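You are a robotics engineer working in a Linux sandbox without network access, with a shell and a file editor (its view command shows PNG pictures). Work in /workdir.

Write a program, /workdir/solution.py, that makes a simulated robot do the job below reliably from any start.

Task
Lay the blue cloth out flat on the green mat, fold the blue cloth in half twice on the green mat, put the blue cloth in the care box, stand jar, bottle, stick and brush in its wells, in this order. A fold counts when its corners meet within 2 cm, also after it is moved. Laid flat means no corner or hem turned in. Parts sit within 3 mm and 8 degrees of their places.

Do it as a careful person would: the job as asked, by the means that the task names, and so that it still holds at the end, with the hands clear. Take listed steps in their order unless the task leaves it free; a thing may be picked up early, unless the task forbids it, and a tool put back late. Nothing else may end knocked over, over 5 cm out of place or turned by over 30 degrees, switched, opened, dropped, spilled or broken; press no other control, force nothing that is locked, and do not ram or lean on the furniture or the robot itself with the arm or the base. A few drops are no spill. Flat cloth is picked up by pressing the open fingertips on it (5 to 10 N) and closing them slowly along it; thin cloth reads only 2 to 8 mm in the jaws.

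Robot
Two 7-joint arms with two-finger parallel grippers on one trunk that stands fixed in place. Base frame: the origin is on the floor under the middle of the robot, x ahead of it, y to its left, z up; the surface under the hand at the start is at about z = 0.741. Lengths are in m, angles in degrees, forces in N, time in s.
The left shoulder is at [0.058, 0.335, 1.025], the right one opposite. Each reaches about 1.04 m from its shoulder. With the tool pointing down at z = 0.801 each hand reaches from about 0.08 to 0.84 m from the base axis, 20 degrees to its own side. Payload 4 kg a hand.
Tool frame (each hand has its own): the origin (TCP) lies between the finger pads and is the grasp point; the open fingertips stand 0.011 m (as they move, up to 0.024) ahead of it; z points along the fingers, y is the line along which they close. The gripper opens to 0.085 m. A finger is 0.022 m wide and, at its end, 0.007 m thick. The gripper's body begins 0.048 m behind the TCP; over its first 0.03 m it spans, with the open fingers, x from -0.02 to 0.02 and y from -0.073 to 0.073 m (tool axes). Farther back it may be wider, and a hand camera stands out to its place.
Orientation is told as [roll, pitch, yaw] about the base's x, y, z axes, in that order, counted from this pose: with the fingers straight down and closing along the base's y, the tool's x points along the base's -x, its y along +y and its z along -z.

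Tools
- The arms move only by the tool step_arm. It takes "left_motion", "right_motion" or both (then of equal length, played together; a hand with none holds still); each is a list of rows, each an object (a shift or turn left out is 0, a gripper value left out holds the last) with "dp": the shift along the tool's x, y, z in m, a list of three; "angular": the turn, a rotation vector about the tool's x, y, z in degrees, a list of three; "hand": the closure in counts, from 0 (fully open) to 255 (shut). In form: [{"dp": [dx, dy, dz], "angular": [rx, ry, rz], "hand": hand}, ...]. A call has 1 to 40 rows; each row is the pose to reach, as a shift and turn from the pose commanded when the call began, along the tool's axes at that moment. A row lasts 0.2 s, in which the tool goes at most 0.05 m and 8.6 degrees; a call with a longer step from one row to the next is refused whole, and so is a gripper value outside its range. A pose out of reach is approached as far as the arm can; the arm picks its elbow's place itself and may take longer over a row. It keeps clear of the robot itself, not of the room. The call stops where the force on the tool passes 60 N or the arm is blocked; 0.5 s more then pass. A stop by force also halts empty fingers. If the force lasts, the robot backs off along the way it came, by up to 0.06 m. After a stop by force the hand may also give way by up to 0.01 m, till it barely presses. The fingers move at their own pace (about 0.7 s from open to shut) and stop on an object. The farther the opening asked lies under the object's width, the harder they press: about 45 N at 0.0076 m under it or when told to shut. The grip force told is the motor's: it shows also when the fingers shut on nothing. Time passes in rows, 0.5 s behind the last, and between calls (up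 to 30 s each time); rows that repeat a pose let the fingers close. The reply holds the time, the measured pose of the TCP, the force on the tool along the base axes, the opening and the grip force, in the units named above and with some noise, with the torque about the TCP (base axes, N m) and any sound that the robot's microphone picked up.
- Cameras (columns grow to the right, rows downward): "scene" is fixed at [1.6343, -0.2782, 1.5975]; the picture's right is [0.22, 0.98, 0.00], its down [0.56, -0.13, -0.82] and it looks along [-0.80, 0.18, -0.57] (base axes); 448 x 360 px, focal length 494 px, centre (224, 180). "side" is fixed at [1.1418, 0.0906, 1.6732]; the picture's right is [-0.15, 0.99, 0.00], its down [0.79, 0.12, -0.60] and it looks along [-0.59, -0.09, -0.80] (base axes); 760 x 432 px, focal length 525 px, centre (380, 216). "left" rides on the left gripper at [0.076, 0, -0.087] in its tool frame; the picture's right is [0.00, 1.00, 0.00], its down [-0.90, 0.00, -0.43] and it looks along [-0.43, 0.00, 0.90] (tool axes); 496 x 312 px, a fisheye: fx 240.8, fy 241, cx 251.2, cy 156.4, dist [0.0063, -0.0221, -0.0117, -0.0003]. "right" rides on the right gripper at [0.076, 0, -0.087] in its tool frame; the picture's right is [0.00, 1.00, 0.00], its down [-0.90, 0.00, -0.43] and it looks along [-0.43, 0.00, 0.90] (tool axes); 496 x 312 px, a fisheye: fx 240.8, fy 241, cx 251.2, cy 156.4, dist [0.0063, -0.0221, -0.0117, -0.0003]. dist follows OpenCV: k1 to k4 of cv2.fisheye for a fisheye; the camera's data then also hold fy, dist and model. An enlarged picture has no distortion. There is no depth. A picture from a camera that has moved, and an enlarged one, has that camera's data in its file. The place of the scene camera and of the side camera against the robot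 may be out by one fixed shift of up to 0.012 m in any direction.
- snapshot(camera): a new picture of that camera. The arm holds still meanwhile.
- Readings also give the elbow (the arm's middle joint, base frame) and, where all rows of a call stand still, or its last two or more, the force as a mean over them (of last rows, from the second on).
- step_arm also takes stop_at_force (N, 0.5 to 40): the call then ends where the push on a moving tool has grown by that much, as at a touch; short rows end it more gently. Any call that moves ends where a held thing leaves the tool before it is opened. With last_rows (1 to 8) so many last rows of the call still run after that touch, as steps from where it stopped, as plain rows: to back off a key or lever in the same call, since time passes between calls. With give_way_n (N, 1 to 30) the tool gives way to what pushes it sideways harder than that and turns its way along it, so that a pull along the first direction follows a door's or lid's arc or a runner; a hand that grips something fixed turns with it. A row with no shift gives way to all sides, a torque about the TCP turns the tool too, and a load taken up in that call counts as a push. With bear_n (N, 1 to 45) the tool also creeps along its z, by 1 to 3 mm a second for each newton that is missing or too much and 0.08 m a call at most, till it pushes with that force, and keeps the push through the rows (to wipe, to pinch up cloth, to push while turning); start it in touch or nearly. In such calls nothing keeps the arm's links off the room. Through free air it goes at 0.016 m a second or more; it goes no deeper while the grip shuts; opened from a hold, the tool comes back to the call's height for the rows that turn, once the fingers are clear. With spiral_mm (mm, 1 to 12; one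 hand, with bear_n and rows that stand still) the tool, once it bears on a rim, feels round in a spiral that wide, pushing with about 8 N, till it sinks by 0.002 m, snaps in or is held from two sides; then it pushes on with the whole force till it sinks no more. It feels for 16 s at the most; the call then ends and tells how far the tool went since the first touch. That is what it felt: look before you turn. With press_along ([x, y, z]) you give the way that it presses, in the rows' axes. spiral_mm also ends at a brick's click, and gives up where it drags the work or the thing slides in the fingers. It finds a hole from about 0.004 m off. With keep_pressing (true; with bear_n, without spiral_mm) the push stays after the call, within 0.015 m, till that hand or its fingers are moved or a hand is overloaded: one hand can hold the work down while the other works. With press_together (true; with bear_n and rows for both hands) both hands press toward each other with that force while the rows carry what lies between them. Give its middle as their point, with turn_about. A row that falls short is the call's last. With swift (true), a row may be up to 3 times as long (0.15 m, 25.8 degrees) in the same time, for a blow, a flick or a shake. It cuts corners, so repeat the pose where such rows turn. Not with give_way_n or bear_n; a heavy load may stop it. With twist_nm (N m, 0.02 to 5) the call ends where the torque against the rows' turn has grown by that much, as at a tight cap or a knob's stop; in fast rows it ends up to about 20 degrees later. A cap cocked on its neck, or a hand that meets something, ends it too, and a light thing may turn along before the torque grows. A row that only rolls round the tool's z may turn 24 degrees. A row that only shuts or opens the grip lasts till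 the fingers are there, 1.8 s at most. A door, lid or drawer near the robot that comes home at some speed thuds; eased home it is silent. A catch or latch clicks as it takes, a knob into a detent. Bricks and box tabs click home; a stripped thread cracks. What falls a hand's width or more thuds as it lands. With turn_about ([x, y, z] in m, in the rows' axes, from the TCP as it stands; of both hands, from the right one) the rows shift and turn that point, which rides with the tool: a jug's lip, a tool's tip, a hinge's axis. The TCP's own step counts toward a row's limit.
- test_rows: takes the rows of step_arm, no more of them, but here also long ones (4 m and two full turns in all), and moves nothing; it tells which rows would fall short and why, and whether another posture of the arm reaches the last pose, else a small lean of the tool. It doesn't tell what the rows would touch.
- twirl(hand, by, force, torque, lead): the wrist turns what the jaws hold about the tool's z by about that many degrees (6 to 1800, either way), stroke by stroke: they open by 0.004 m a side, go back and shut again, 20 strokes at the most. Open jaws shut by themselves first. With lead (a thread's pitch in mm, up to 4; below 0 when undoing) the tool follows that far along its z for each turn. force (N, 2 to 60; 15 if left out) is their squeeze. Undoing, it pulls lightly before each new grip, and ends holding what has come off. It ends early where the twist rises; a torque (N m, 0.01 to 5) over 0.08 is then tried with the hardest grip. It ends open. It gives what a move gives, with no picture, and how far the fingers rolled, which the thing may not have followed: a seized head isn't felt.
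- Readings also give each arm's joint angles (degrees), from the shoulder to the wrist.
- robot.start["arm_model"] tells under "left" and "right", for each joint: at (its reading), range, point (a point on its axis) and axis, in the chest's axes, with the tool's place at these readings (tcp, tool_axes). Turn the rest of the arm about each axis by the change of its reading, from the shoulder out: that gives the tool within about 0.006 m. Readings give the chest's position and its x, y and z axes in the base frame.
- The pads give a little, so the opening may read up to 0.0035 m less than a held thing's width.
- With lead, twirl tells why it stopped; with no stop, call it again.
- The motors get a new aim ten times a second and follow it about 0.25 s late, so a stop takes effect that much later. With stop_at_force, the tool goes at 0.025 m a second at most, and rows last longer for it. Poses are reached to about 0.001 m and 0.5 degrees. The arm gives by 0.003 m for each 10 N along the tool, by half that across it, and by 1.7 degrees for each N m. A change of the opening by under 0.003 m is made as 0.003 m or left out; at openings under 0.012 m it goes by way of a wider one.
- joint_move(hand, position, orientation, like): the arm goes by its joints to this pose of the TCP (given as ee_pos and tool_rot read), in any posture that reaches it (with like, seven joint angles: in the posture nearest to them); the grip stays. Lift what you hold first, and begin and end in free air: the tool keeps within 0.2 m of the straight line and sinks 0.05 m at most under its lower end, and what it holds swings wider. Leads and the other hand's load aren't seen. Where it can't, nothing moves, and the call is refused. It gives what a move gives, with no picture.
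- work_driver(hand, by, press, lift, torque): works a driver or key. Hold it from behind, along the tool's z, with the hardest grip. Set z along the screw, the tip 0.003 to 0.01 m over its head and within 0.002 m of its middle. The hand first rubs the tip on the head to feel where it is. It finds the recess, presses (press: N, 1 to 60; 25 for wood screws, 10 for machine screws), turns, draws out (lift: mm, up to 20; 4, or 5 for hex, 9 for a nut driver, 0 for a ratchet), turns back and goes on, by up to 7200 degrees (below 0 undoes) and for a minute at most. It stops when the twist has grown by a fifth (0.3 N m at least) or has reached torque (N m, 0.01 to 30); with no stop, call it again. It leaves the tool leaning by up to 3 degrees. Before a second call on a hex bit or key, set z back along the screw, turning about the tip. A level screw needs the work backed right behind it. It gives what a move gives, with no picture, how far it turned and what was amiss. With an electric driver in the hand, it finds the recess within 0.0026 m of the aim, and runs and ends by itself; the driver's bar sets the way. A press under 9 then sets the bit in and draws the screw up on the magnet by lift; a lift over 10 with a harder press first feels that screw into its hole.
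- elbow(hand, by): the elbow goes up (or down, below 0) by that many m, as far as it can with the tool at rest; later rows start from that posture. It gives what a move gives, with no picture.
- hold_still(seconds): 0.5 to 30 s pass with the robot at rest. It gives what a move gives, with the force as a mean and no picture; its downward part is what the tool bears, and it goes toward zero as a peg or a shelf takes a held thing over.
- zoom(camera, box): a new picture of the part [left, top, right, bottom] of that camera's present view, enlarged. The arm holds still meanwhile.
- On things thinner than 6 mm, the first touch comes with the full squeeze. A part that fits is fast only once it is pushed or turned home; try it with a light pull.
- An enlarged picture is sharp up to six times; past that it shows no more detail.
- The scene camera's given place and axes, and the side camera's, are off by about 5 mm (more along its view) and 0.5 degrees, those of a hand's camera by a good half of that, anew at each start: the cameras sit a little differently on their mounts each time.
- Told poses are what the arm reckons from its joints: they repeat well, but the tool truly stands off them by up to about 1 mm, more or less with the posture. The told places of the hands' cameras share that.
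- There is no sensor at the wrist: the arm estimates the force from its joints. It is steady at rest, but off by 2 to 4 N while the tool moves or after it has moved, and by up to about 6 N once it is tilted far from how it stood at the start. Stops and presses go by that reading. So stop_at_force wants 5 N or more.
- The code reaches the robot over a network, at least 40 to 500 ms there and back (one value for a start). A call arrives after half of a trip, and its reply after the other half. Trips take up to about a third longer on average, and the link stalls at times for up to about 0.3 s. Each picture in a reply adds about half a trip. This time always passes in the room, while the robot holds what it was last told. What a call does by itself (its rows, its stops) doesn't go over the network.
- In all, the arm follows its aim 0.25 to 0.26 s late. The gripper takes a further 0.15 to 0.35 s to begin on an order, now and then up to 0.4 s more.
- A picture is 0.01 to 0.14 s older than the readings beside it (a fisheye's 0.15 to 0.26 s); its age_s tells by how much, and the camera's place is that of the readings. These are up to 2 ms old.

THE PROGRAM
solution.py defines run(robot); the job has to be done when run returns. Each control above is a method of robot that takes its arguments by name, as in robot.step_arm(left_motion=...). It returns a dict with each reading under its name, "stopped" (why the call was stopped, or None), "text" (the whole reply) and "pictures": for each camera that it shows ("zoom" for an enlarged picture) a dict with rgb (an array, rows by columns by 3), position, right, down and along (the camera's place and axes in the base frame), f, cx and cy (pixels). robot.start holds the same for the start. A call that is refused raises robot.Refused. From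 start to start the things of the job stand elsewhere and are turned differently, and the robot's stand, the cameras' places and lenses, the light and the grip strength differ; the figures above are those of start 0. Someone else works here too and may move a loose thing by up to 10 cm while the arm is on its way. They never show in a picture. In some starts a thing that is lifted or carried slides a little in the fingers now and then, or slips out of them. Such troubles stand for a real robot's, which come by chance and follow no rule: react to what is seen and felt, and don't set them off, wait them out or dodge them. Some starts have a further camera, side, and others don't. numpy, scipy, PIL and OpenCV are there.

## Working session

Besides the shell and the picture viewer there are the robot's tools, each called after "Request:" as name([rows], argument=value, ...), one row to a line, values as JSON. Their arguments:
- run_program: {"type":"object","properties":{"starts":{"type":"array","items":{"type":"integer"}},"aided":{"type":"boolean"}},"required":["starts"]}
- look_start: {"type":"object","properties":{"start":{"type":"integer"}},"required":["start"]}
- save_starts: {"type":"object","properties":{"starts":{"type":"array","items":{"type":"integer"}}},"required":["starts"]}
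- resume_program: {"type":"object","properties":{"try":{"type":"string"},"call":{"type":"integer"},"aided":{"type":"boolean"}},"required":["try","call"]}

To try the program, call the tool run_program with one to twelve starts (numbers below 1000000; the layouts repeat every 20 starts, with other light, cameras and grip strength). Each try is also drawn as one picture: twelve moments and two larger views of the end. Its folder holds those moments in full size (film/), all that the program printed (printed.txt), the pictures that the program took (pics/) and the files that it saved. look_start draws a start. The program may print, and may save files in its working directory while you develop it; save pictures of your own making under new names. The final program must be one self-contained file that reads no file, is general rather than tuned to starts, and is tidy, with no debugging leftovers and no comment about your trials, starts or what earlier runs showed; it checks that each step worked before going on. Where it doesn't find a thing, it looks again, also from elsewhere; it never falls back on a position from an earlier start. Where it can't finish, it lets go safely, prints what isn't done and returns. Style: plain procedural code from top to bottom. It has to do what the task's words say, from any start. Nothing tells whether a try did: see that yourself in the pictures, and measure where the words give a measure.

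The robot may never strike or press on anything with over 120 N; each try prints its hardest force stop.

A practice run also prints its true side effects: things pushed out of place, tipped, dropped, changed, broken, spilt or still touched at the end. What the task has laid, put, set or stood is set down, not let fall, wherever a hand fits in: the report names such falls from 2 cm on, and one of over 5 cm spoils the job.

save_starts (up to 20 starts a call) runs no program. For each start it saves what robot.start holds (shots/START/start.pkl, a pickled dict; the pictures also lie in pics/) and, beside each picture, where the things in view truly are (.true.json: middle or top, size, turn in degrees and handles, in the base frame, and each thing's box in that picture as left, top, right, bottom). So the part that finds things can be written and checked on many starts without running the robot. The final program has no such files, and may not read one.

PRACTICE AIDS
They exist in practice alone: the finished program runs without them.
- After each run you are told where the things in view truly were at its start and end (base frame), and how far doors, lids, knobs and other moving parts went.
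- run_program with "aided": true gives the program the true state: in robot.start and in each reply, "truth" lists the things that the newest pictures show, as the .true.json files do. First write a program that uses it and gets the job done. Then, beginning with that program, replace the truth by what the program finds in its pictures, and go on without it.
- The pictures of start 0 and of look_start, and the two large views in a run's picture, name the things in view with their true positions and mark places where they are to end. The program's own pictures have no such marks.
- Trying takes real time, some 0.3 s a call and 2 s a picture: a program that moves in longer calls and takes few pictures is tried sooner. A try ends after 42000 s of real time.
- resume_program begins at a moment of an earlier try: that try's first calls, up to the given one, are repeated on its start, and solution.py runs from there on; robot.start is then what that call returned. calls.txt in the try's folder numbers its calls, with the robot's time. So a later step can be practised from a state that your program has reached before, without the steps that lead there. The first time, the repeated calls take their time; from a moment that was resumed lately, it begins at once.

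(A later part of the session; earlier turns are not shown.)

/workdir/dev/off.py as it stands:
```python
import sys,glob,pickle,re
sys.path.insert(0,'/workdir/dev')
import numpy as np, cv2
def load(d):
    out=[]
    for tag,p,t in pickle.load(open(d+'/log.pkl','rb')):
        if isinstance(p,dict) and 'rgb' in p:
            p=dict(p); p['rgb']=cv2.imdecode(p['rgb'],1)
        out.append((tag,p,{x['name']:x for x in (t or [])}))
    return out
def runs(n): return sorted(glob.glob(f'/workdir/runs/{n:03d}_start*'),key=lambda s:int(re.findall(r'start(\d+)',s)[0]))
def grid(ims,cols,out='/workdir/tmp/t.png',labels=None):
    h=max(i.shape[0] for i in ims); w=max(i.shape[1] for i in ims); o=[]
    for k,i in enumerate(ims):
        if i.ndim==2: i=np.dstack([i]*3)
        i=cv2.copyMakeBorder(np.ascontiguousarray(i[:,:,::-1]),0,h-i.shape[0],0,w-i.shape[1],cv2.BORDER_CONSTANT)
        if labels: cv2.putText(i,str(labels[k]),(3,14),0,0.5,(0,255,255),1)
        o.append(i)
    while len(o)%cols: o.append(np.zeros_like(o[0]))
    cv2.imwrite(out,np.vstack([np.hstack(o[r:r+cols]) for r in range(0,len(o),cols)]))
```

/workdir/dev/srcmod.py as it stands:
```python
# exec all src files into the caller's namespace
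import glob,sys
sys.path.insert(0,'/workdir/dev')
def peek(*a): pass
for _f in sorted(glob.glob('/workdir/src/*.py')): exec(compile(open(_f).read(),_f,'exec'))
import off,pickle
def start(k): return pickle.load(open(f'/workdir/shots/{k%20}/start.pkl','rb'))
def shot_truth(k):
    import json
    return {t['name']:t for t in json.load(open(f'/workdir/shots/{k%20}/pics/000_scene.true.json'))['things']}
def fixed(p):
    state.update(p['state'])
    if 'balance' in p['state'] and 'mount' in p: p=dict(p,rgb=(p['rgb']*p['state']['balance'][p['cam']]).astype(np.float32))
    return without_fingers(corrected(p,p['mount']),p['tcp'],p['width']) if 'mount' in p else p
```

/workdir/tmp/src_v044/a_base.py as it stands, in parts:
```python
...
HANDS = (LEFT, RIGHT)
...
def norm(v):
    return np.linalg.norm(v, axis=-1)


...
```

```bash
cd /workdir; cat > tmp/w17.py <<'EOF'
import sys,re,ast,glob,numpy as np
for d in sorted(glob.glob(f'/workdir/runs/{int(sys.argv[1]):03d}_start*')):
    print(d[-7:])
    for l in open(d+'/notes.txt'):
        p=l.split()
        if p[1] in('FLAT','FOLDS'):
            m=re.search(r'\((\S+), (\[.*?\])\)',l); print('  ',p[0],p[1],p[2] if p[1]=='FOLDS' else '',m.group(1),m.group(2))
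        if p[1] in('NIP','UP','AFTER','top'):
            C=np.array(ast.literal_eval(l[l.rindex('[['):])); 
            if np.ptp(C[:,0])>200: rel=[(C[1]-C[0]).tolist(),(C[2]-C[3]).tolist()]
            else: rel=(C[[1,0,3]]-C[2]).tolist()
            head=l[:l.index('(')].strip()
            print('    ',head,str(rel).replace(' ',''))
EOF
python3 tmp/w17.py 45
```

```text
start60
   297.4 FLAT  0.96 [302, 435, 301, 305, 426, 308]
   326.5 FOLDS 1 0.5 [10, 319, 312, 309, 302, 7]
     326.5 top [0.0, 0.0] [[10,2],[7,-2]]
   379.1 FOLDS 2 0.26 [13, 11, 6, 9, 13, 8]
     379.1 top [0.0083, -0.0086] [[-4,-7],[8,-6],[8,-2]]
     393.6 NIP along 0.006 2.2 [[-10,-19],[4,0],[2,3]]
     396.6 UP along 0.0015 [[-10,-35],[3,7],[2,11]]
     405.6 AFTER along [[6,-31],[4,9],[3,11]]
     405.6 top [0.0288, -0.0313] [[6,-31],[4,9],[3,11]]
     419.3 top [0.0, 0.0] [[39,-44],[14,8],[3,12]]
start61
   185.8 FLAT  0.98 [285, 445, 311, 297, 405, 311]
   215.5 FOLDS 1 0.51 [31, 335, 316, 312, 293, 19]
     215.5 top [0.0003, 0.015] [[22,20],[18,3]]
     231.6 top [-0.0, 0.0075] [[14,20],[13,7]]
   303.8 FOLDS 2 0.23 [57, 73, 51, 48, 29, 25]
start62
   135.4 FLAT  0.96 [302, 446, 312, 309, 426, 311]
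   159.2 FOLDS 1 0.5 [19, 326, 313, 310, 297, 13]
     159.2 top [-0.0, 0.01] [[16,9],[13,1]]
   213.6 FOLDS 2 0.27 [32, 13, 11, 34, 37, 5]
     213.6 top [0.0202, 0.0155] [[15,-30],[11,2],[2,4]]
     225.9 top [0.0352, -0.0314] [[17,-10],[12,13],[2,10]]
     237.6 top [0.0267, -0.0411] [[56,-19],[32,10],[12,8]]
     249.3 top [0.0, 0.0] [[88,-44],[58,0],[14,8]]
start63
   144.7 FLAT  0.97 [302, 442, 312, 307, 428, 309]
   174.8 FOLDS 1 0.5 [10, 322, 313, 313, 304, 10]
     174.8 top [0.0, 0.0] [[9,-2],[9,3]]
   231.1 FOLDS 2 0.27 [13, 9, 9, 13, 11, 3]
     231.1 top [0.0052, -0.0054] [[-6,-2],[4,5],[-2,1]]
     246.0 NIP along 0.0039 1.4 [[-14,-10],[1,4],[-3,2]]
     248.9 UP along 0.0016 [[-3,-52],[2,5],[-3,3]]
     257.3 AFTER along [[2,-53],[1,4],[-3,1]]
     257.3 top [0.0287, -0.0264] [[2,-53],[1,4],[-3,1]]
     269.6 top [0.0, 0.0] [[32,-61],[33,-4],[7,1]]
     278.8 NIP hard 0.0031 0.8 [[29,-56],[26,2],[5,7]]
     281.2 UP hard 0.0021 [[24,-58],[24,0],[4,7]]
     290.3 AFTER hard [[27,-55],[25,2],[5,6]]
     290.3 top [0.0229, -0.0208] [[27,-55],[25,2],[5,6]]
     302.2 top [0.016, -0.0212] [[44,-63],[50,-4],[6,7]]
     313.8 top [0.0121, -0.0219] [[60,-70],[72,-14],[8,8]]
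     325.5 top [0.0112, -0.0223] [[71,-81],[90,-27],[7,8]]
start64
   139.6 FLAT  0.96 [311, 446, 314, 302, 429, 310]
   174.1 FOLDS 1 0.5 [10, 322, 318, 313, 309, 5]
     174.1 top [0.0, 0.0] [[9,-2],[4,2]]
   227.2 FOLDS 2 0.26 [9, 7, 3, 4, 6, 4]
     227.2 top [0.0, 0.0] [[-2,-1],[5,5],[2,4]]
     236.9 NIP deep 0.0092 6.1 [[-2,-2],[5,8],[2,6]]
     239.4 UP deep 0.008 [[-1,-10],[4,6],[1,4]]
     248.7 AFTER deep [[-2,-10],[4,5],[2,5]]
     248.7 top [0.0099, 0.0113] [[-2,-10],[4,5],[2,5]]
     261.1 top [0.0, 0.0] [[-2,-1],[4,6],[2,4]]
     275.5 NIP along 0.0015 1.4 [[-3,-11],[3,8],[0,7]]
     278.4 UP along 0.0015 [[-8,-38],[2,8],[-1,6]]
     286.1 AFTER along [[-7,-47],[2,8],[0,7]]
     286.1 top [0.0312, 0.0416] [[-7,-47],[2,8],[0,7]]
     298.4 top [0.0197, 0.0058] [[-13,1],[-3,22],[0,9]]
     309.7 top [0.0054, -0.0036] [[-6,12],[-1,26],[0,10]]
     318.1 NIP hard 0.0067 1.1 [[-3,1],[0,17],[-1,11]]
     320.6 UP hard 0.0025 [[-8,-3],[-2,16],[-1,11]]
     328.7 AFTER hard [[-8,-10],[-3,12],[-1,10]]
     328.7 top [0.018, 0.0112] [[-8,-10],[-3,12],[-1,10]]
     340.0 top [0.0057, 0.0094] [[-2,5],[-1,19],[-1,12]]
start65
   144.8 FLAT  0.98 [305, 443, 311, 309, 428, 307]
   172.9 FOLDS 1 0.51 [8, 323, 315, 315, 307, 8]
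     172.9 top [0.0, 0.0] [[8,-2],[8,0]]
   226.4 FOLDS 2 0.27 [11, 9, 7, 6, 7, 2]
     226.4 top [0.0058, -0.0062] [[-5,1],[5,4],[0,2]]
     235.3 NIP hard 0.0 1.4 [[3,-12],[5,5],[0,3]]
     242.0 AFTER hard [[2,-10],[6,6],[1,4]]
     242.0 top [0.0111, 0.0108] [[2,-10],[6,6],[1,4]]
     253.0 top [0.0, 0.0] [[2,0],[5,7],[1,5]]
     262.7 NIP deep 0.0065 7.4 [[1,-27],[3,8],[0,6]]
     265.1 UP deep 0.0025 [[2,-39],[3,4],[-1,2]]
     274.5 AFTER deep [[4,-43],[4,3],[0,0]]
     274.5 top [0.0314, 0.0336] [[4,-43],[4,3],[0,0]]
     287.5 top [0.0122, 0.0139] [[3,-3],[2,19],[-1,4]]
     298.8 top [0.0084, 0.0099] [[2,10],[1,28],[-2,10]]
     308.2 NIP along 0.0019 1.5 [[5,-2],[1,29],[-2,10]]
     311.0 UP along 0.0019 [[5,-4],[5,30],[-2,10]]
     318.7 AFTER along [[5,0],[2,30],[-3,10]]
     318.7 top [0.0181, 0.0193] [[5,0],[2,30],[-3,10]]
     329.8 top [0.0, 0.0] [[3,21],[0,38],[-3,13]]
start66
   145.2 FLAT  0.96 [313, 436, 314, 302, 435, 302]
   166.8 FOLDS 1 0.9 [275, 423, 317, 312, 416, 280]
start67
   165.8 FLAT  0.98 [308, 441, 315, 306, 439, 316]
   195.2 FOLDS 1 0.5 [5, 320, 318, 316, 314, 2]
     195.2 top [0.0, 0.0] [[4,-4],[2,0]]
   245.3 FOLDS 2 0.27 [10, 11, 9, 3, 7, 6]
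     245.3 top [0.0035, -0.0036] [[1,0],[8,7],[-1,6]]
     254.5 NIP deep 0.0043 4.9 [[0,8],[7,14],[-2,10]]
     256.9 UP deep 0.004 [[-2,2],[5,7],[-2,7]]
     265.2 AFTER deep [[-2,3],[5,8],[-2,9]]
     265.2 top [0.0, 0.0] [[-2,3],[5,8],[-2,9]]
     274.0 NIP hard 0.0032 -0.2 [[-3,4],[5,9],[-2,8]]
     276.4 UP hard 0.0029 [[-5,4],[3,9],[-2,7]]
     284.8 AFTER hard [[-5,4],[3,9],[-2,8]]
     284.8 top [0.0, 0.0] [[-5,4],[3,9],[-2,8]]
     297.0 NIP along 0.0068 1.2 [[-12,-9],[2,6],[-2,7]]
     299.9 UP along 0.0016 [[-12,-11],[2,7],[-2,8]]
     309.3 AFTER along [[-18,-8],[3,8],[-1,7]]
     309.3 top [0.025, -0.0048] [[-18,-8],[3,8],[-1,7]]
     320.2 top [0.0, 0.0] [[-3,1],[2,7],[-2,8]]
start68
   147.9 FLAT  0.98 [310, 444, 312, 304, 429, 309]
   178.7 FOLDS 1 0.53 [14, 322, 314, 309, 301, 9]
     178.7 top [0.0, 0.0] [[13,-4],[8,-4]]
   227.4 FOLDS 2 0.26 [16, 10, 9, 11, 10, 3]
     227.4 top [0.009, -0.0093] [[-10,3],[7,3],[0,3]]
     236.7 NIP hard 0.0007 0.0 [[-10,-4],[5,5],[0,4]]
     239.1 UP hard 0.0004 [[-16,-16],[5,4],[0,3]]
     247.5 AFTER hard [[-14,-17],[4,5],[-1,4]]
     247.5 top [0.0279, 0.0029] [[-14,-17],[4,5],[-1,4]]
     259.4 top [0.0186, 0.0011] [[3,1],[15,15],[2,8]]
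     270.6 top [0.004, 0.0044] [[11,7],[16,15],[2,9]]
     287.3 NIP along 0.0052 0.6 [[17,-4],[21,9],[2,7]]
     290.2 UP along 0.0016 [[15,-10],[22,6],[3,8]]
     298.6 AFTER along [[19,-7],[22,12],[3,11]]
     298.6 top [0.018, 0.0135] [[19,-7],[22,12],[3,11]]
     309.8 top [0.0137, 0.0116] [[21,11],[21,29],[2,25]]
     320.8 top [0.0, 0.0] [[22,23],[23,34],[3,28]]
     330.5 NIP deep 0.0032 5.4 [[15,20],[19,31],[-2,28]]
     332.9 UP deep 0.0029 [[11,12],[15,25],[-6,20]]
     341.2 AFTER deep [[12,8],[13,25],[-9,20]]
     341.2 top [0.0105, 0.012] [[12,8],[13,25],[-9,20]]
     352.1 top [0.0101, 0.0117] [[13,17],[12,35],[-9,23]]
start69
   150.6 FLAT  0.97 [311, 448, 314, 300, 429, 314]
   176.1 FOLDS 1 0.5 [10, 322, 316, 313, 307, 6]
     176.1 top [0.0, 0.0] [[9,-4],[6,2]]
   231.2 FOLDS 2 0.27 [15, 10, 5, 6, 10, 5]
     231.2 top [0.006, -0.0067] [[-5,-1],[8,6],[4,3]]
     245.8 NIP along 0.0061 1.7 [[-14,-17],[6,1],[4,0]]
     248.7 UP along 0.0015 [[-17,-34],[8,2],[4,1]]
     257.3 AFTER along [[-11,-37],[8,3],[4,2]]
     257.3 top [0.0373, -0.034] [[-11,-37],[8,3],[4,2]]
     269.2 top [0.055, -0.0197] [[33,-40],[52,-5],[27,1]]
     281.9 top [0.0223, -0.0391] [[80,-38],[73,-4],[27,1]]
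     294.4 top [0.0, 0.0] [[105,-62],[76,-5],[27,3]]
start71
   144.0 FLAT  0.97 [308, 438, 306, 305, 429, 307]
   175.8 FOLDS 1 0.5 [5, 319, 314, 314, 309, 5]
     175.8 top [0.0, 0.0] [[6,-1],[6,1]]
   236.2 FOLDS 2 0.26 [9, 10, 6, 9, 4, 8]
     236.2 top [0.0039, -0.0039] [[-6,5],[2,10],[-3,6]]
     245.4 NIP hard 0.0025 0.2 [[-11,-6],[1,12],[-2,10]]
     248.9 UP hard 0.0 [[-9,-7],[1,12],[-3,10]]
     257.2 AFTER hard [[-9,-7],[1,12],[-3,10]]
     257.2 top [0.019, 0.0042] [[-9,-7],[1,12],[-3,10]]
     269.9 top [0.0, 0.0] [[-4,5],[2,13],[-2,10]]
     279.3 NIP deep 0.0068 5.8 [[-5,-9],[-2,12],[-5,9]]
     281.7 UP deep 0.0065 [[-5,-20],[0,-1],[-3,-4]]
     290.1 AFTER deep [[-1,-32],[0,-4],[-3,-8]]
     290.1 top [0.0588, -0.0118] [[-1,-32],[0,-4],[-3,-8]]
     302.8 top [0.0179, 0.01] [[48,-22],[24,5],[4,-3]]
     314.7 top [0.0, 0.0] [[50,-12],[26,6],[4,-2]]
start78
   141.4 FLAT  0.97 [300, 439, 312, 310, 426, 302]
   170.3 FOLDS 1 0.51 [25, 330, 316, 311, 297, 14]
     170.3 top [0.0001, 0.0135] [[19,16],[14,0]]
   226.6 FOLDS 2 0.28 [46, 16, 8, 32, 47, 15]
     226.6 top [0.0242, 0.0273] [[19,-26],[0,16],[-7,14]]
     238.3 top [0.0195, 0.0208] [[19,5],[-1,40],[-6,16]]
     249.8 top [0.0145, 0.0159] [[16,29],[0,54],[-8,17]]
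     261.0 top [0.0, 0.0] [[14,45],[2,57],[-8,18]]
     270.2 NIP along 0.0017 1.6 [[11,39],[2,63],[-9,22]]
     273.0 UP along 0.0017 [[13,37],[2,74],[-7,24]]
     280.9 AFTER along [[9,38],[-2,75],[-10,23]]
     280.9 top [0.0291, -0.0194] [[9,38],[-2,75],[-10,23]]
     292.3 top [0.0, 0.0] [[40,38],[-2,75],[-10,23]]
```

```bash
cd /workdir; cat tmp/w12.py; for s in 61 62 78 66; do echo == $s; grep -vE "top|NIP|UP|AFTER|BEFORE" runs/045_start$s/notes.txt | cut -c1-170 | tail -22; done
```

```text
# RUN:START:i,j,k ... plan views (nth look_at_cloth) with true corners and the next hem grip
import sys,re; sys.path.insert(0,'/workdir/dev')
from srcmod import *
ims=[];lab=[]; W=int(sys.argv[1]); cols=int(sys.argv[2]); half=0.22
for a in sys.argv[3:]:
    n,s,idx=a.split(':'); d=f'/workdir/runs/{int(n):03d}_start{s}'
    L=[x for x in off.load(d) if 'look_at_cloth' in x[0] and x[1].get('model')!='fisheye' and x[1]['cam'] in HANDS]
    N=[l for l in open(d+'/notes.txt') if ' hem ' in l]
    for i in map(int,idx.split(',')):
        tag,p,T=L[i]; p=fixed(p); c=np.array(T['blue cloth']['centre'][:2]) if 'blue cloth' in T else state['cloth']
        im=np.clip(plan(p,grid(c,half,2*half/W)),0,255); g=im.mean(-1); h=(g-cv2.GaussianBlur(g,(0,0),6))*blue(im); im=np.clip(im+2*h[...,None],0,255).astype(np.uint8).copy()
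        U=lambda P:(int((P[1]-c[1]+half)/(2*half/W)),int((P[0]-c[0]+half)/(2*half/W)))
        for k,P in enumerate(T.get('blue cloth',{}).get('own_corners',[])): cv2.putText(im,str(k),U(P),0,0.45,(255,0,0),1); cv2.circle(im,U(P),2,(255,0,0),-1)
        for l in N:
            if 0<=float(l.split()[0])-p['time']<0.8:
                for m in re.findall(r'\[(.*?)\]',l)[:2]: cv2.circle(im,U(eval(m)),5,(255,255,0),2)
        ims.append(im); lab.append(f"{s}/{i} t{p['time']:.0f}")
off.grid(ims,cols,labels=lab)
== 61
134.4 cloth (0.74, [233, 398, 313, 303, 375, 236]) sides [232, 316, 229, 317] gaps [7, 0, 6, 1] slack 90
134.4 threads [86.0, 80.0, 83.0, 89.0, 89.0, 89.0, 84.0, 75.0, 90.0]
134.4 stretch (2, 6) [[0.035, 0.042], [0.035, 0.041]]
149.1 cloth (0.88, [260, 426, 311, 300, 389, 281]) sides [268, 313, 288, 318] gaps [5, 1, 6, 6] slack 48
149.1 threads [48.0, 42.0, 40.0, 44.0, 39.0, 36.0, 30.0, 29.0, 37.0]
149.1 stretch (2, 6) [[0.051, 0.043], [0.055, 0.04]]
167.8 cloth (0.98, [282, 445, 311, 296, 401, 311]) sides [305, 315, 318, 313] gaps [15, 2, 7, 3] slack 22
167.8 threads [22.0, 6.0, 4.0, 7.0, 5.0, 2.0, -2.0, -2.0, 5.0]
167.8 stretch [0] [[0.102, 0.037]]
185.8 cloth (0.98, [285, 445, 311, 297, 405, 311]) sides [311, 306, 315, 318] gaps [3, 10, 2, 8] slack 17
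185.8 threads [17.0, 3.0, 2.0, 5.0, 3.0, 1.0, -4.0, -3.0, 2.0]
185.8 FLAT (0.98, [285, 445, 311, 297, 405, 311])
201.5 pinch ('l', 0.0021, 25.3) ('r', 0.0023, 3.5)
215.5 cloth (0.51, [31, 335, 316, 312, 293, 19]) sides [157, 319, 161, 339] gaps [25, 1, 1, 7] slack 180
215.5 FOLDS 1 (0.51, [31, 335, 316, 312, 293, 19])
243.7 followed 0.02
255.0 followed -0.001
273.6 under [-19.7053, 0.3713] -0.016 0.0017
286.4 double 0.0017 0.0017
293.3 level [[62, -158, 21], [60, -160, 10], [82, -159, 66], [89, -160, 82]]
303.8 cloth (0.23, [57, 73, 51, 48, 29, 25]) sides [163, 177, 161, 138] gaps [37, 6, 26, 8] slack 215
303.8 FOLDS 2 (0.23, [57, 73, 51, 48, 29, 25])
== 62
94.0 cloth (0.71, [224, 390, 313, 305, 374, 225]) sides [318, 223, 317, 229] gaps [3, 6, 2, 3] slack 99
94.0 threads [99.0, 90.0, 92.0, 92.0, 93.0, 94.0, 88.0, 87.0, 92.0]
94.0 stretch (2, 6) [[0.039, 0.05], [0.042, 0.057]]
107.9 cloth (0.76, [243, 402, 312, 307, 385, 243]) sides [317, 249, 315, 245] gaps [3, 7, 3, 3] slack 76
107.9 threads [76.0, 67.0, 68.0, 70.0, 73.0, 76.0, 70.0, 69.0, 76.0]
107.9 stretch (2, 6) [[0.044, 0.053], [0.05, 0.053]]
122.0 cloth (0.85, [272, 420, 312, 307, 403, 271]) sides [317, 275, 315, 274] gaps [4, 7, 3, 3] slack 46
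122.0 threads [44.0, 37.0, 39.0, 43.0, 43.0, 44.0, 40.0, 39.0, 46.0]
122.0 stretch (2, 6) [[0.049, 0.043], [0.046, 0.043]]
135.4 cloth (0.96, [302, 446, 312, 309, 426, 311]) sides [312, 308, 317, 314] gaps [3, 4, 3, 4] slack 12
135.4 threads [12.0, 5.0, 5.0, 7.0, 8.0, 6.0, 3.0, -0.0, 5.0]
135.4 FLAT (0.96, [302, 446, 312, 309, 426, 311])
145.2 pinch ('l', 0.0016, 37.7) ('r', 0.002, 38.0)
159.2 cloth (0.5, [19, 326, 313, 310, 297, 13]) sides [329, 159, 320, 160] gaps [3, 14, 5, 2] slack 184
159.2 FOLDS 1 (0.5, [19, 326, 313, 310, 297, 13])
171.9 followed 0.008
179.0 followed 0.001
187.1 under [-19.5002, -0.0339] True 0.002
197.6 double 0.0044 0.002
203.7 level [[-10, -123, -21], [-16, -138, -31], [-8, -143, -10], [4, -150, 8]]
213.6 cloth (0.27, [32, 13, 11, 34, 37, 5]) sides [171, 166, 159, 168] gaps [6, 8, 2, 10] slack 157
213.6 FOLDS 2 (0.27, [32, 13, 11, 34, 37, 5])
== 78
94.6 cloth (0.72, [228, 387, 313, 304, 375, 219]) sides [227, 314, 224, 316] gaps [12, 1, 6, 1] slack 95
94.6 threads [93.0, 84.0, 87.0, 88.0, 90.0, 91.0, 90.0, 87.0, 95.0]
94.6 stretch (2, 6) [[0.04, 0.053], [0.038, 0.048]]
109.8 cloth (0.8, [251, 399, 312, 307, 390, 239]) sides [255, 313, 248, 317] gaps [14, 2, 6, 3] slack 73
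109.8 threads [68.0, 60.0, 58.0, 62.0, 64.0, 65.0, 64.0, 63.0, 73.0]
109.8 stretch (2, 6) [[0.063, 0.049], [0.058, 0.051]]
127.4 cloth (0.87, [277, 414, 312, 308, 408, 262]) sides [283, 311, 275, 318] gaps [14, 2, 5, 6] slack 50
127.4 threads [41.0, 33.0, 32.0, 35.0, 37.0, 37.0, 37.0, 40.0, 50.0]
127.4 stretch (2, 6) [[0.065, 0.041], [0.068, 0.042]]
141.4 cloth (0.97, [300, 439, 312, 310, 426, 302]) sides [311, 308, 315, 313] gaps [6, 8, 2, 5] slack 13
141.4 threads [13.0, 6.0, 4.0, 3.0, 5.0, 2.0, 2.0, 2.0, 10.0]
141.4 FLAT (0.97, [300, 439, 312, 310, 426, 302])
156.7 pinch ('l', 0.0017, 39.9) ('r', 0.002, 39.5)
170.3 cloth (0.51, [25, 330, 316, 311, 297, 14]) sides [155, 317, 161, 334] gaps [21, 1, 2, 8] slack 178
170.3 FOLDS 1 (0.51, [25, 330, 316, 311, 297, 14])
182.0 followed 0.014
188.9 followed -0.001
199.2 under [-19.3921, 0.6786] True 0.0017
210.9 double 0.002 0.0017
217.0 level [[-16, -115, -44], [-16, -138, -42], [2, -155, 13], [5, -154, 11]]
226.6 cloth (0.28, [46, 16, 8, 32, 47, 15]) sides [172, 168, 153, 178] gaps [13, 12, 4, 18] slack 175
226.6 FOLDS 2 (0.28, [46, 16, 8, 32, 47, 15])
== 66
38.1 refined 12 [-0.0004, 0.0014, -0.0005, 0.0023, 0.0022, 0.0002, -0.0008, -0.0001] 0.1407 [-0.1324, -0.2696, -0.1324, -0.3284, -0.1325, -0.3782, -0.1326, -0.423]
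44.7 cloth (0.27, [101, 282, 106, 184, 59, 221]) sides [150, 332, 271, 70] gaps [37, 7, 57, 4] slack 262
44.7 haul
64.2 cloth (0.79, [148, 332, 298, 307, 401, 301]) sides [317, 221, 316, 284] gaps [3, 7, 1, 4] slack 94
64.2 hem [0.5788, 0.0739] [0.6199, -0.2046] 1.0 neat True 0
81.9 pinch ('l', 0.0023, 8.1) ('r', 0.002, 9.3)
84.5 taut 0.0004 0.2813 [-0.6, -0.2, -2.4] 0.0023 0.002
101.8 cloth (0.72, [227, 387, 316, 305, 381, 224]) sides [316, 228, 319, 231] gaps [7, 5, 2, 4] slack 95
101.8 threads [93.0, 88.0, 89.0, 91.0, 89.0, 86.0, 88.0, 86.0, 95.0]
101.8 stretch (2, 6) [[0.038, 0.047], [0.042, 0.055]]
117.3 cloth (0.78, [251, 400, 314, 301, 394, 251]) sides [318, 250, 316, 255] gaps [7, 8, 1, 4] slack 72
117.3 threads [72.0, 63.0, 65.0, 70.0, 67.0, 65.0, 63.0, 60.0, 71.0]
117.3 stretch (2, 6) [[0.045, 0.052], [0.045, 0.051]]
131.7 cloth (0.87, [280, 415, 314, 304, 414, 272]) sides [318, 283, 315, 277] gaps [6, 11, 1, 3] slack 46
131.7 threads [40.0, 33.0, 34.0, 40.0, 46.0, 37.0, 39.0, 36.0, 44.0]
131.7 stretch (2, 6) [[0.056, 0.041], [0.052, 0.043]]
145.2 cloth (0.96, [313, 436, 314, 302, 435, 302]) sides [311, 317, 316, 306] gaps [3, 8, 2, 4] slack 14
145.2 threads [4.0, -3.0, -0.0, 5.0, 12.0, 5.0, 7.0, 5.0, 14.0]
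145.2 FLAT (0.96, [313, 436, 314, 302, 435, 302])
160.1 pinch ('l', 0.002, 9.4) ('r', 0.0, 31.5)
166.8 cloth (0.9, [275, 423, 317, 312, 416, 280]) sides [319, 285, 315, 291] gaps [5, 9, 3, 6] slack 42
166.8 FOLDS 1 (0.9, [275, 423, 317, 312, 416, 280])
```

```bash
cd /workdir; python3 - <<'EOF'
import sys; sys.path.insert(0,'/workdir/dev')
from srcmod import *
for s in (61,62,78,64):
    L=[x for x in off.load(f'/workdir/runs/045_start{s}') if 'look_at_cloth' in x[0] and x[1].get('model')!='fisheye' and x[1]['cam'] in HANDS]
    print(s,[(i,round(x[1]['time'])) for i,x in enumerate(L)])
EOF
```

```text
61 [(0, 44), (1, 66), (2, 70), (3, 92), (4, 134), (5, 149), (6, 168), (7, 186), (8, 216), (9, 232), (10, 304)]
62 [(0, 37), (1, 56), (2, 94), (3, 108), (4, 122), (5, 135), (6, 159), (7, 214), (8, 226), (9, 238), (10, 249)]
78 [(0, 38), (1, 58), (2, 95), (3, 110), (4, 127), (5, 141), (6, 170), (7, 227), (8, 238), (9, 250), (10, 261), (11, 281), (12, 292)]
64 [(0, 41), (1, 62), (2, 97), (3, 111), (4, 124), (5, 140), (6, 174), (7, 227), (8, 249), (9, 261), (10, 286), (11, 298), (12, 310), (13, 329), (14, 340)]
```

```bash
cd /workdir; python3 tmp/w12.py 360 4 45:61:4,7,8,10 45:62:2,5,6,7 45:78:2,5,6,7 45:64:2,5,6,7
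```

```text
(no output)
```

View /workdir/tmp/t.png

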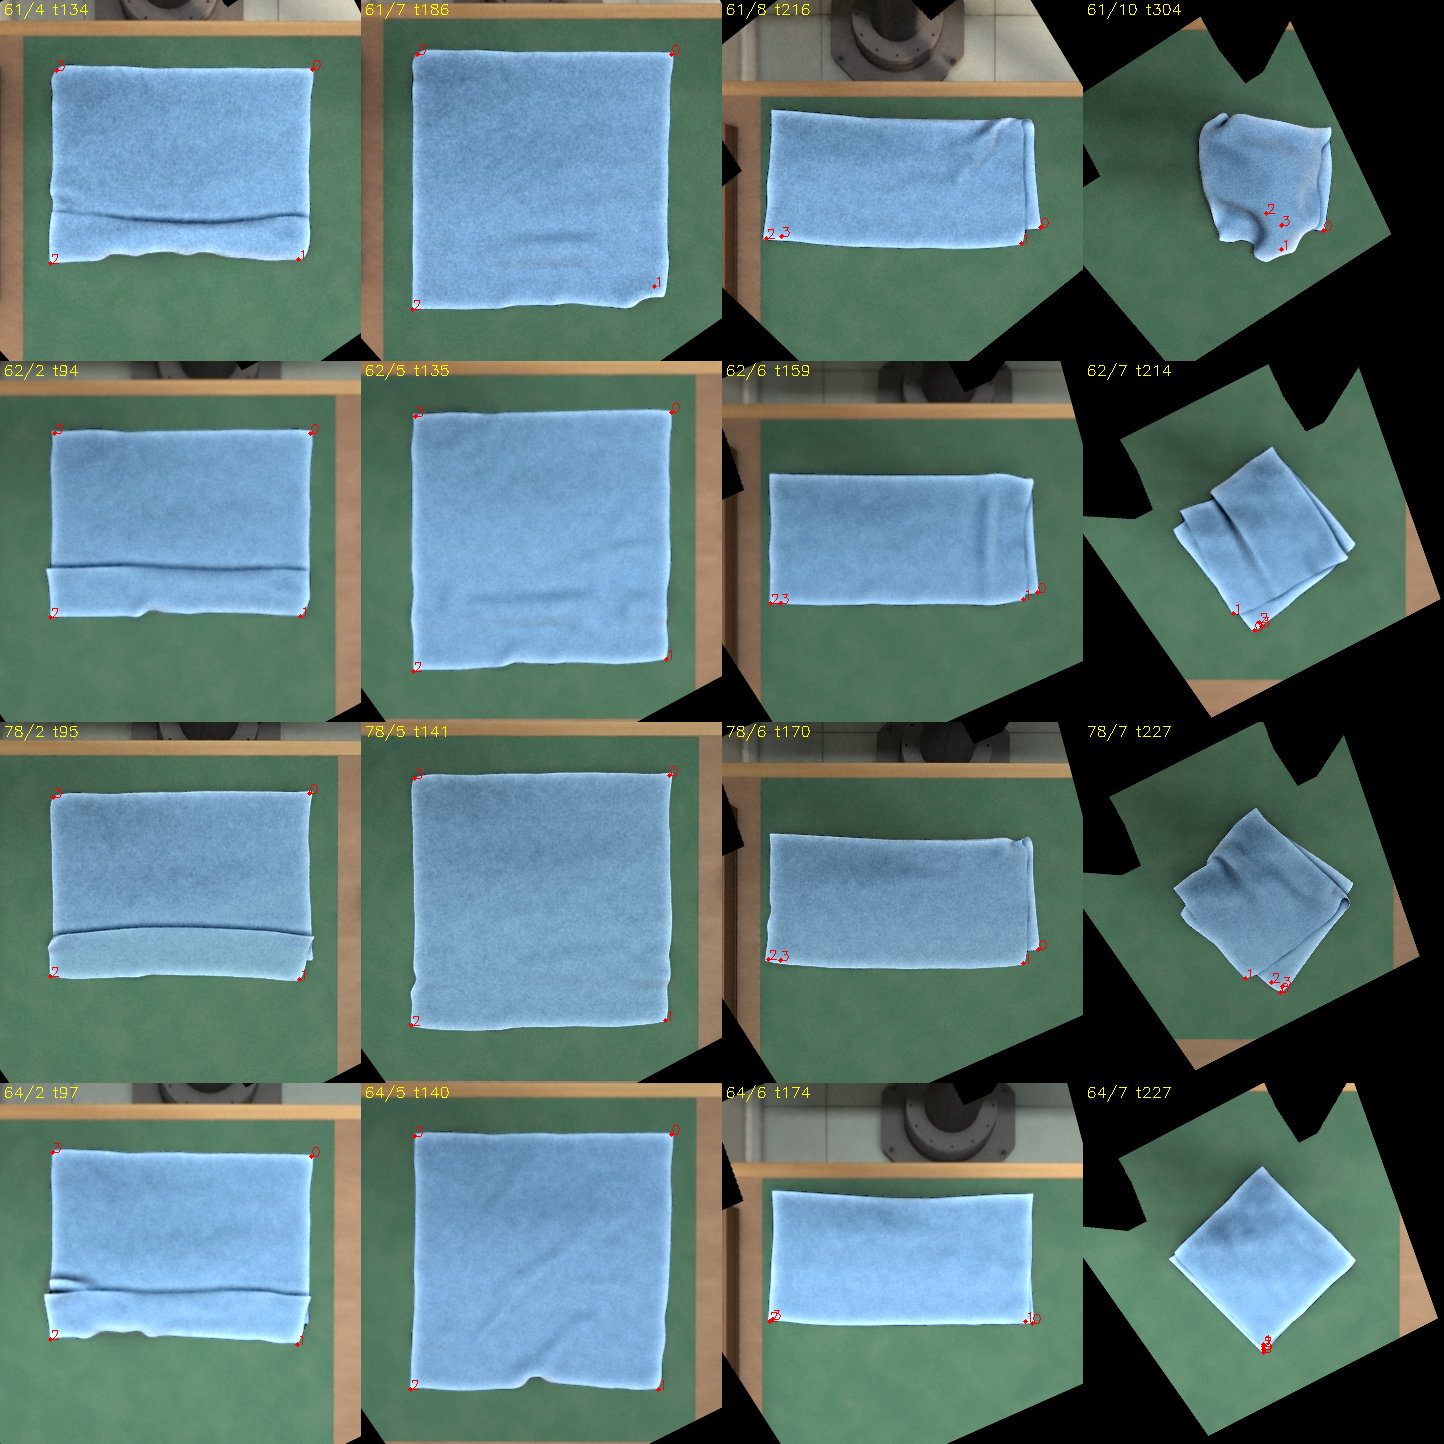

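```bash
cd /workdir; cat > tmp/w18.py <<'EOF'
import sys,re,ast,glob,numpy as np
P=lambda l,h:np.array(ast.literal_eval(re.search(h+r'(\[.*?\])',l).group(1)))*1000
Wd=lambda l,h:float(re.search(h+r'\[.*?\] (\S+)',l).group(1))*1000
C=lambda l:np.array(ast.literal_eval(re.search(r'(\[\[.*\]\])\s*$',l).group(1)))*1000
rows=[]
for n in sys.argv[1:]:
  for d in sorted(glob.glob(f'/workdir/runs/{int(n):03d}_start*')):
    L=open(d+'/steps.txt').read().splitlines(); N=open(d+'/notes.txt').read().splitlines()
    idx=[k for k,l in enumerate(L) if 'fold_once/carry' in l]
    if not idx: continue
    i=idx[0]; j=max(k for k in range(i) if 'press/bear' in L[k]); e=min(k for k in range(i,len(L)) if 'look_at_cloth' in L[k])
    c=C(L[j-1])[:,:2]; ce=C(L[e])[:,:2]
    if not(c[0,0]<c[1,0] and c[0,1]>c[3,1]): print(d[-11:],'other orientation'); continue
    out=[]
    for h,a,b,s in(('L',0,1,1),('R',3,2,-1)):
        t=c[b]-c[a]; side=np.linalg.norm(t); t/=side; nn=np.array([-t[1],t[0]])*s
        p=P(L[j],h)[:2]-c[a]; p2=P(L[j+1],h)[:2]-c[a]
        out.append(f"{h}: from mid {p@t-158:5.1f} {p2@t-158:5.1f} in {-p@nn:4.1f} side {side:3.0f} w {Wd(L[i-1],h):.1f} {Wd(L[e-4],h):.1f}")
    d1=ce[1]-ce[0]; d2=ce[2]-ce[3]
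    rows.append((np.linalg.norm(d1),f"{d[-11:]} {' | '.join(out)} x{c[:,0].mean():.0f} y{c[:,1].mean():4.0f} diag {np.linalg.norm(c[0]-c[2])-np.linalg.norm(c[1]-c[3]):3.0f} -> {np.round(d1).astype(int)} {np.round(d2).astype(int)}"))
for r in sorted(rows): print(r[1])
EOF
python3 tmp/w18.py 39 43 44 45
```

```text
044_start56 L: from mid  -4.9  -5.4 in 16.8 side 303 w 1.9 1.9 | R: from mid  -5.3  -6.2 in 17.0 side 308 w 1.9 1.9 x494 y -32 diag   2 -> [-1 -2] [ 1 -1]
044_start54 L: from mid  -8.1  -6.8 in 14.5 side 301 w 2.0 2.0 | R: from mid  -6.1  -4.1 in 14.7 side 310 w 2.3 2.3 x643 y -81 diag   4 -> [-2 -3] [ 2 -3]
045_start67 L: from mid  -5.2  -2.9 in 15.1 side 308 w 2.0 2.0 | R: from mid  -1.1  -0.2 in 15.8 side 316 w 2.0 2.0 x597 y -34 diag   2 -> [-3 -4] [-1 -2]
045_start71 L: from mid  -5.6  -3.7 in 13.4 side 308 w 2.5 2.5 | R: from mid  -6.2  -4.3 in 14.0 side 307 w 2.5 2.5 x551 y -27 diag  10 -> [-1 -5] [ 1 -5]
043_start59 L: from mid  -6.3  -5.7 in 13.9 side 308 w 2.0 2.0 | R: from mid   2.2   1.5 in 14.2 side 315 w 2.0 2.0 x631 y  -2 diag   1 -> [ 2 -5] [-2 -4]
044_start53 L: from mid  -5.4  -4.4 in 14.4 side 307 w 1.9 1.9 | R: from mid  -0.5  -0.5 in 14.6 side 314 w 1.9 1.9 x599 y  -1 diag   8 -> [-3 -5] [ 1 -4]
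043_start58 L: from mid  -4.7  -1.7 in 16.1 side 305 w 1.9 1.9 | R: from mid  -7.9  -7.3 in 13.9 side 306 w 1.9 1.9 x548 y -76 diag  12 -> [ 0 -6] [ 3 -5]
043_start51 L: from mid  -5.5  -3.4 in 16.4 side 307 w 2.4 2.4 | R: from mid  -3.7  -2.0 in 14.6 side 312 w 2.0 2.0 x559 y -24 diag   1 -> [ 2 -6] [ 1 -1]
044_start47 L: from mid   0.8   0.7 in 15.4 side 309 w 1.9 1.9 | R: from mid   1.7   2.2 in 17.0 side 305 w 1.9 1.9 x589 y -28 diag  -3 -> [-4 -5] [-7  1]
043_start53 L: from mid  -3.2  -2.5 in 13.3 side 312 w 1.9 1.9 | R: from mid  -4.8  -4.3 in 13.8 side 312 w 1.9 1.9 x601 y   1 diag   9 -> [-3 -6] [ 1 -7]
043_start56 L: from mid -10.0  -7.8 in 15.6 side 298 w 1.9 1.9 | R: from mid  -4.8  -3.6 in 14.9 side 309 w 1.9 1.9 x524 y -24 diag  -1 -> [-5 -5] [ 0 -4]
039_start40 L: from mid  -1.4  -0.2 in 13.4 side 310 w 2.3 2.3 | R: from mid  -7.7  -6.9 in 16.4 side 301 w 2.3 2.3 x593 y   1 diag  11 -> [-3 -7] [ 0 -5]
043_start55 L: from mid  -4.5  -2.9 in 14.4 side 308 w 2.3 2.3 | R: from mid  -5.9  -5.6 in 17.5 side 305 w 1.9 1.9 x509 y  -1 diag   7 -> [-3 -7] [ 0 -3]
044_start50 L: from mid -12.5 -12.2 in 14.3 side 297 w 2.5 2.5 | R: from mid  -5.1  -4.7 in 17.2 side 299 w 2.1 2.1 x698 y -90 diag   8 -> [ 3 -7] [ -6 -14]
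039_start48 L: from mid  -5.3  -3.5 in 15.5 side 314 w 2.5 2.5 | R: from mid  -5.0  -4.1 in 12.4 side 308 w 1.9 1.9 x509 y-126 diag   7 -> [ 1 -8] [-2 -6]
044_start52 L: from mid  -9.1  -9.4 in 14.4 side 299 w 2.3 2.3 | R: from mid  -4.8  -4.0 in 15.0 side 310 w 2.0 2.0 x593 y  -9 diag   7 -> [ 4 -7] [ 0 -5]
043_start57 L: from mid  -1.2  -0.4 in 14.3 side 312 w 2.3 2.3 | R: from mid  -1.1  -0.8 in 15.1 side 315 w 1.9 1.9 x509 y  -2 diag  13 -> [-2 -8] [ 0 -5]
045_start65 L: from mid  -3.1  -2.0 in 14.5 side 305 w 1.9 1.9 | R: from mid  -2.2  -1.9 in 15.7 side 307 w 1.9 1.9 x502 y -79 diag  16 -> [-2 -8] [ 0 -8]
039_start42 L: from mid  -7.6  -4.6 in 13.9 side 300 w 2.0 2.0 | R: from mid  -3.1  -2.7 in 15.3 side 311 w 2.0 2.0 x545 y -78 diag  16 -> [-5 -7] [ 1 -6]
045_start63 L: from mid  -6.9  -4.3 in 13.0 side 302 w 2.3 2.3 | R: from mid  -5.7  -4.6 in 15.5 side 309 w 2.3 2.3 x545 y -29 diag  14 -> [-2 -9] [ 3 -9]
045_start64 L: from mid  -3.0  -1.2 in 12.1 side 311 w 2.0 2.0 | R: from mid  -6.0  -3.9 in 17.8 side 310 w 2.0 2.0 x599 y -82 diag  18 -> [-3 -9] [ 3 -4]
044_start49 L: from mid  -2.0  -0.7 in 14.1 side 311 w 2.0 2.0 | R: from mid  -5.3  -3.4 in 13.9 side 310 w 2.5 2.5 x599 y-131 diag  13 -> [-4 -9] [ 1 -6]
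045_start69 L: from mid  -4.2  -2.2 in 13.9 side 311 w 2.1 2.1 | R: from mid  -2.9  -1.8 in 15.8 side 314 w 2.1 2.1 x604 y-130 diag  19 -> [-4 -9] [ 2 -6]
045_start60 L: from mid  -6.4  -5.4 in 13.8 side 302 w 2.0 2.0 | R: from mid   1.3   2.1 in  8.7 side 308 w 2.0 2.0 x588 y  -2 diag   9 -> [  2 -10] [-2 -7]
039_start43 L: from mid   2.2   1.9 in 13.7 side 312 w 2.0 2.0 | R: from mid  -0.1  -0.8 in 14.6 side 305 w 2.0 2.0 x539 y -27 diag  12 -> [ -3 -10] [-3 -5]
039_start45 L: from mid  -3.0  -1.3 in 15.6 side 311 w 2.4 2.4 | R: from mid  -7.3  -5.1 in 13.2 side 311 w 2.0 2.0 x514 y -78 diag  20 -> [ -4 -10] [ 3 -9]
043_start47 L: from mid  -2.8  -1.9 in 12.4 side 307 w 1.9 1.9 | R: from mid  -4.8  -5.1 in 18.7 side 301 w 1.9 1.9 x586 y -34 diag  10 -> [ -3 -11] [-3 -6]
039_start41 L: from mid  -0.2   0.4 in 14.1 side 307 w 2.2 2.2 | R: from mid -16.0 -16.0 in  7.3 side 287 w 2.2 2.2 x582 y  31 diag  28 -> [ -4 -11] [-1 -6]
044_start43 L: from mid  -0.6  -0.1 in 13.3 side 311 w 2.0 2.0 | R: from mid  -2.8  -3.0 in 14.0 side 305 w 2.4 2.4 x548 y -32 diag  14 -> [ -4 -11] [-3 -6]
039_start50 L: from mid  -2.6  -2.8 in 12.5 side 306 w 2.1 2.1 | R: from mid   0.5   1.0 in 17.1 side 303 w 2.1 2.1 x680 y -83 diag   7 -> [  2 -12] [-3 -6]
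043_start44 L: from mid  -6.0  -5.2 in 15.0 side 301 w 1.7 1.7 | R: from mid  -5.1  -2.5 in 15.7 side 312 w 2.0 2.0 x596 y -80 diag  20 -> [ -2 -12] [ 2 -6]
045_start68 L: from mid  -3.1  -0.1 in 15.5 side 310 w 2.0 2.0 | R: from mid  -1.7  -0.8 in 15.3 side 309 w 2.0 2.0 x512 y-128 diag  14 -> [ -4 -13] [-4 -8]
044_start44 L: from mid  -3.5  -1.4 in 14.0 side 313 w 2.0 2.0 | R: from mid  -6.3  -3.9 in 17.5 side 309 w 2.0 2.0 x602 y -80 diag   9 -> [  9 -12] [  7 -11]
045_start62 L: from mid  -8.2  -6.9 in 16.1 side 302 w 1.6 1.6 | R: from mid  -5.7  -3.7 in 13.6 side 311 w 2.0 2.0 x550 y -78 diag  20 -> [  9 -16] [  1 -13]
043_start49 L: from mid  -4.7  -2.2 in 14.2 side 310 w 2.0 2.0 | R: from mid  -2.5  -1.5 in 16.1 side 310 w 2.0 2.0 x602 y-132 diag  13 -> [ 13 -20] [ -5 -15]
045_start78 L: from mid  -8.1  -5.6 in 13.9 side 300 w 1.7 1.7 | R: from mid  -6.5  -5.1 in 17.8 side 302 w 2.0 2.0 x550 y -83 diag  13 -> [ 17 -19] [ -1 -14]
044_start58 L: from mid  -6.3  -6.8 in 13.0 side 305 w 1.3 1.3 | R: from mid  -8.5  -6.2 in 12.7 side 305 w 1.9 1.9 x550 y -79 diag  13 -> [ 16 -23] [ -3 -14]
045_start61 L: from mid  -5.9  -4.5 in  9.9 side 285 w 2.1 2.1 | R: from mid  -5.5  -5.1 in 13.2 side 311 w 2.3 2.3 x591 y  30 diag  40 -> [ 20 -23] [  3 -19]
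044_start46 L: from mid  -9.3  -8.2 in 15.2 side 302 w 1.6 1.6 | R: from mid  -2.0  -0.5 in 19.1 side 312 w 2.0 2.0 x550 y -80 diag   7 -> [ 10 -31] [-3 -7]
043_start46 L: from mid  -9.2  -8.0 in 11.6 side 308 w 1.2 1.2 | R: from mid  -3.2  -1.7 in 16.8 side 315 w 2.0 2.0 x551 y -81 diag  11 -> [ 27 -26] [ -3 -21]
```

```bash
cd /workdir; cat dev/show.py; python3 dev/show.py 45 400 4 'up_(deep|hard)' 63 64 65 67 68 71
```

```text
import sys; sys.path.insert(0,'/workdir/dev')
from off import *
n=list(map(int,sys.argv[1].split(","))); w=int(sys.argv[2]); cols=int(sys.argv[3]); pat=sys.argv[4] if len(sys.argv)>4 else '.'; st=sys.argv[5].split(',') if len(sys.argv)>5 else None
ims=[];lab=[]
for d in sum((runs(k) for k in n),[]):
    s=d.split('start')[-1]
    if st and s not in st: continue
    for i,(tag,p,t) in enumerate(load(d)):
        if re.search(pat,tag) and isinstance(p,dict) and 'rgb' in p:
            k=w/max(p['rgb'].shape[:2]); ims.append(cv2.resize(p['rgb'],None,fx=k,fy=k,interpolation=cv2.INTER_AREA)); lab.append(f'{s} {i} {tag}')
grid(ims,cols,labels=lab)
```

View /workdir/tmp/t.png

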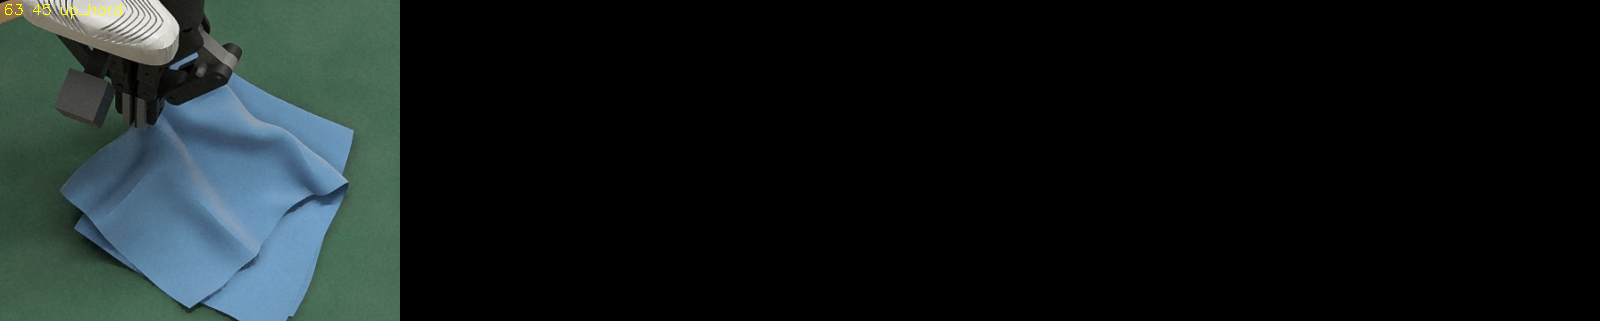

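```bash
cd /workdir; python3 dev/show.py 45 400 4 'up_' 60,64,65,67,68,69,71
```

```text
(no output)
```

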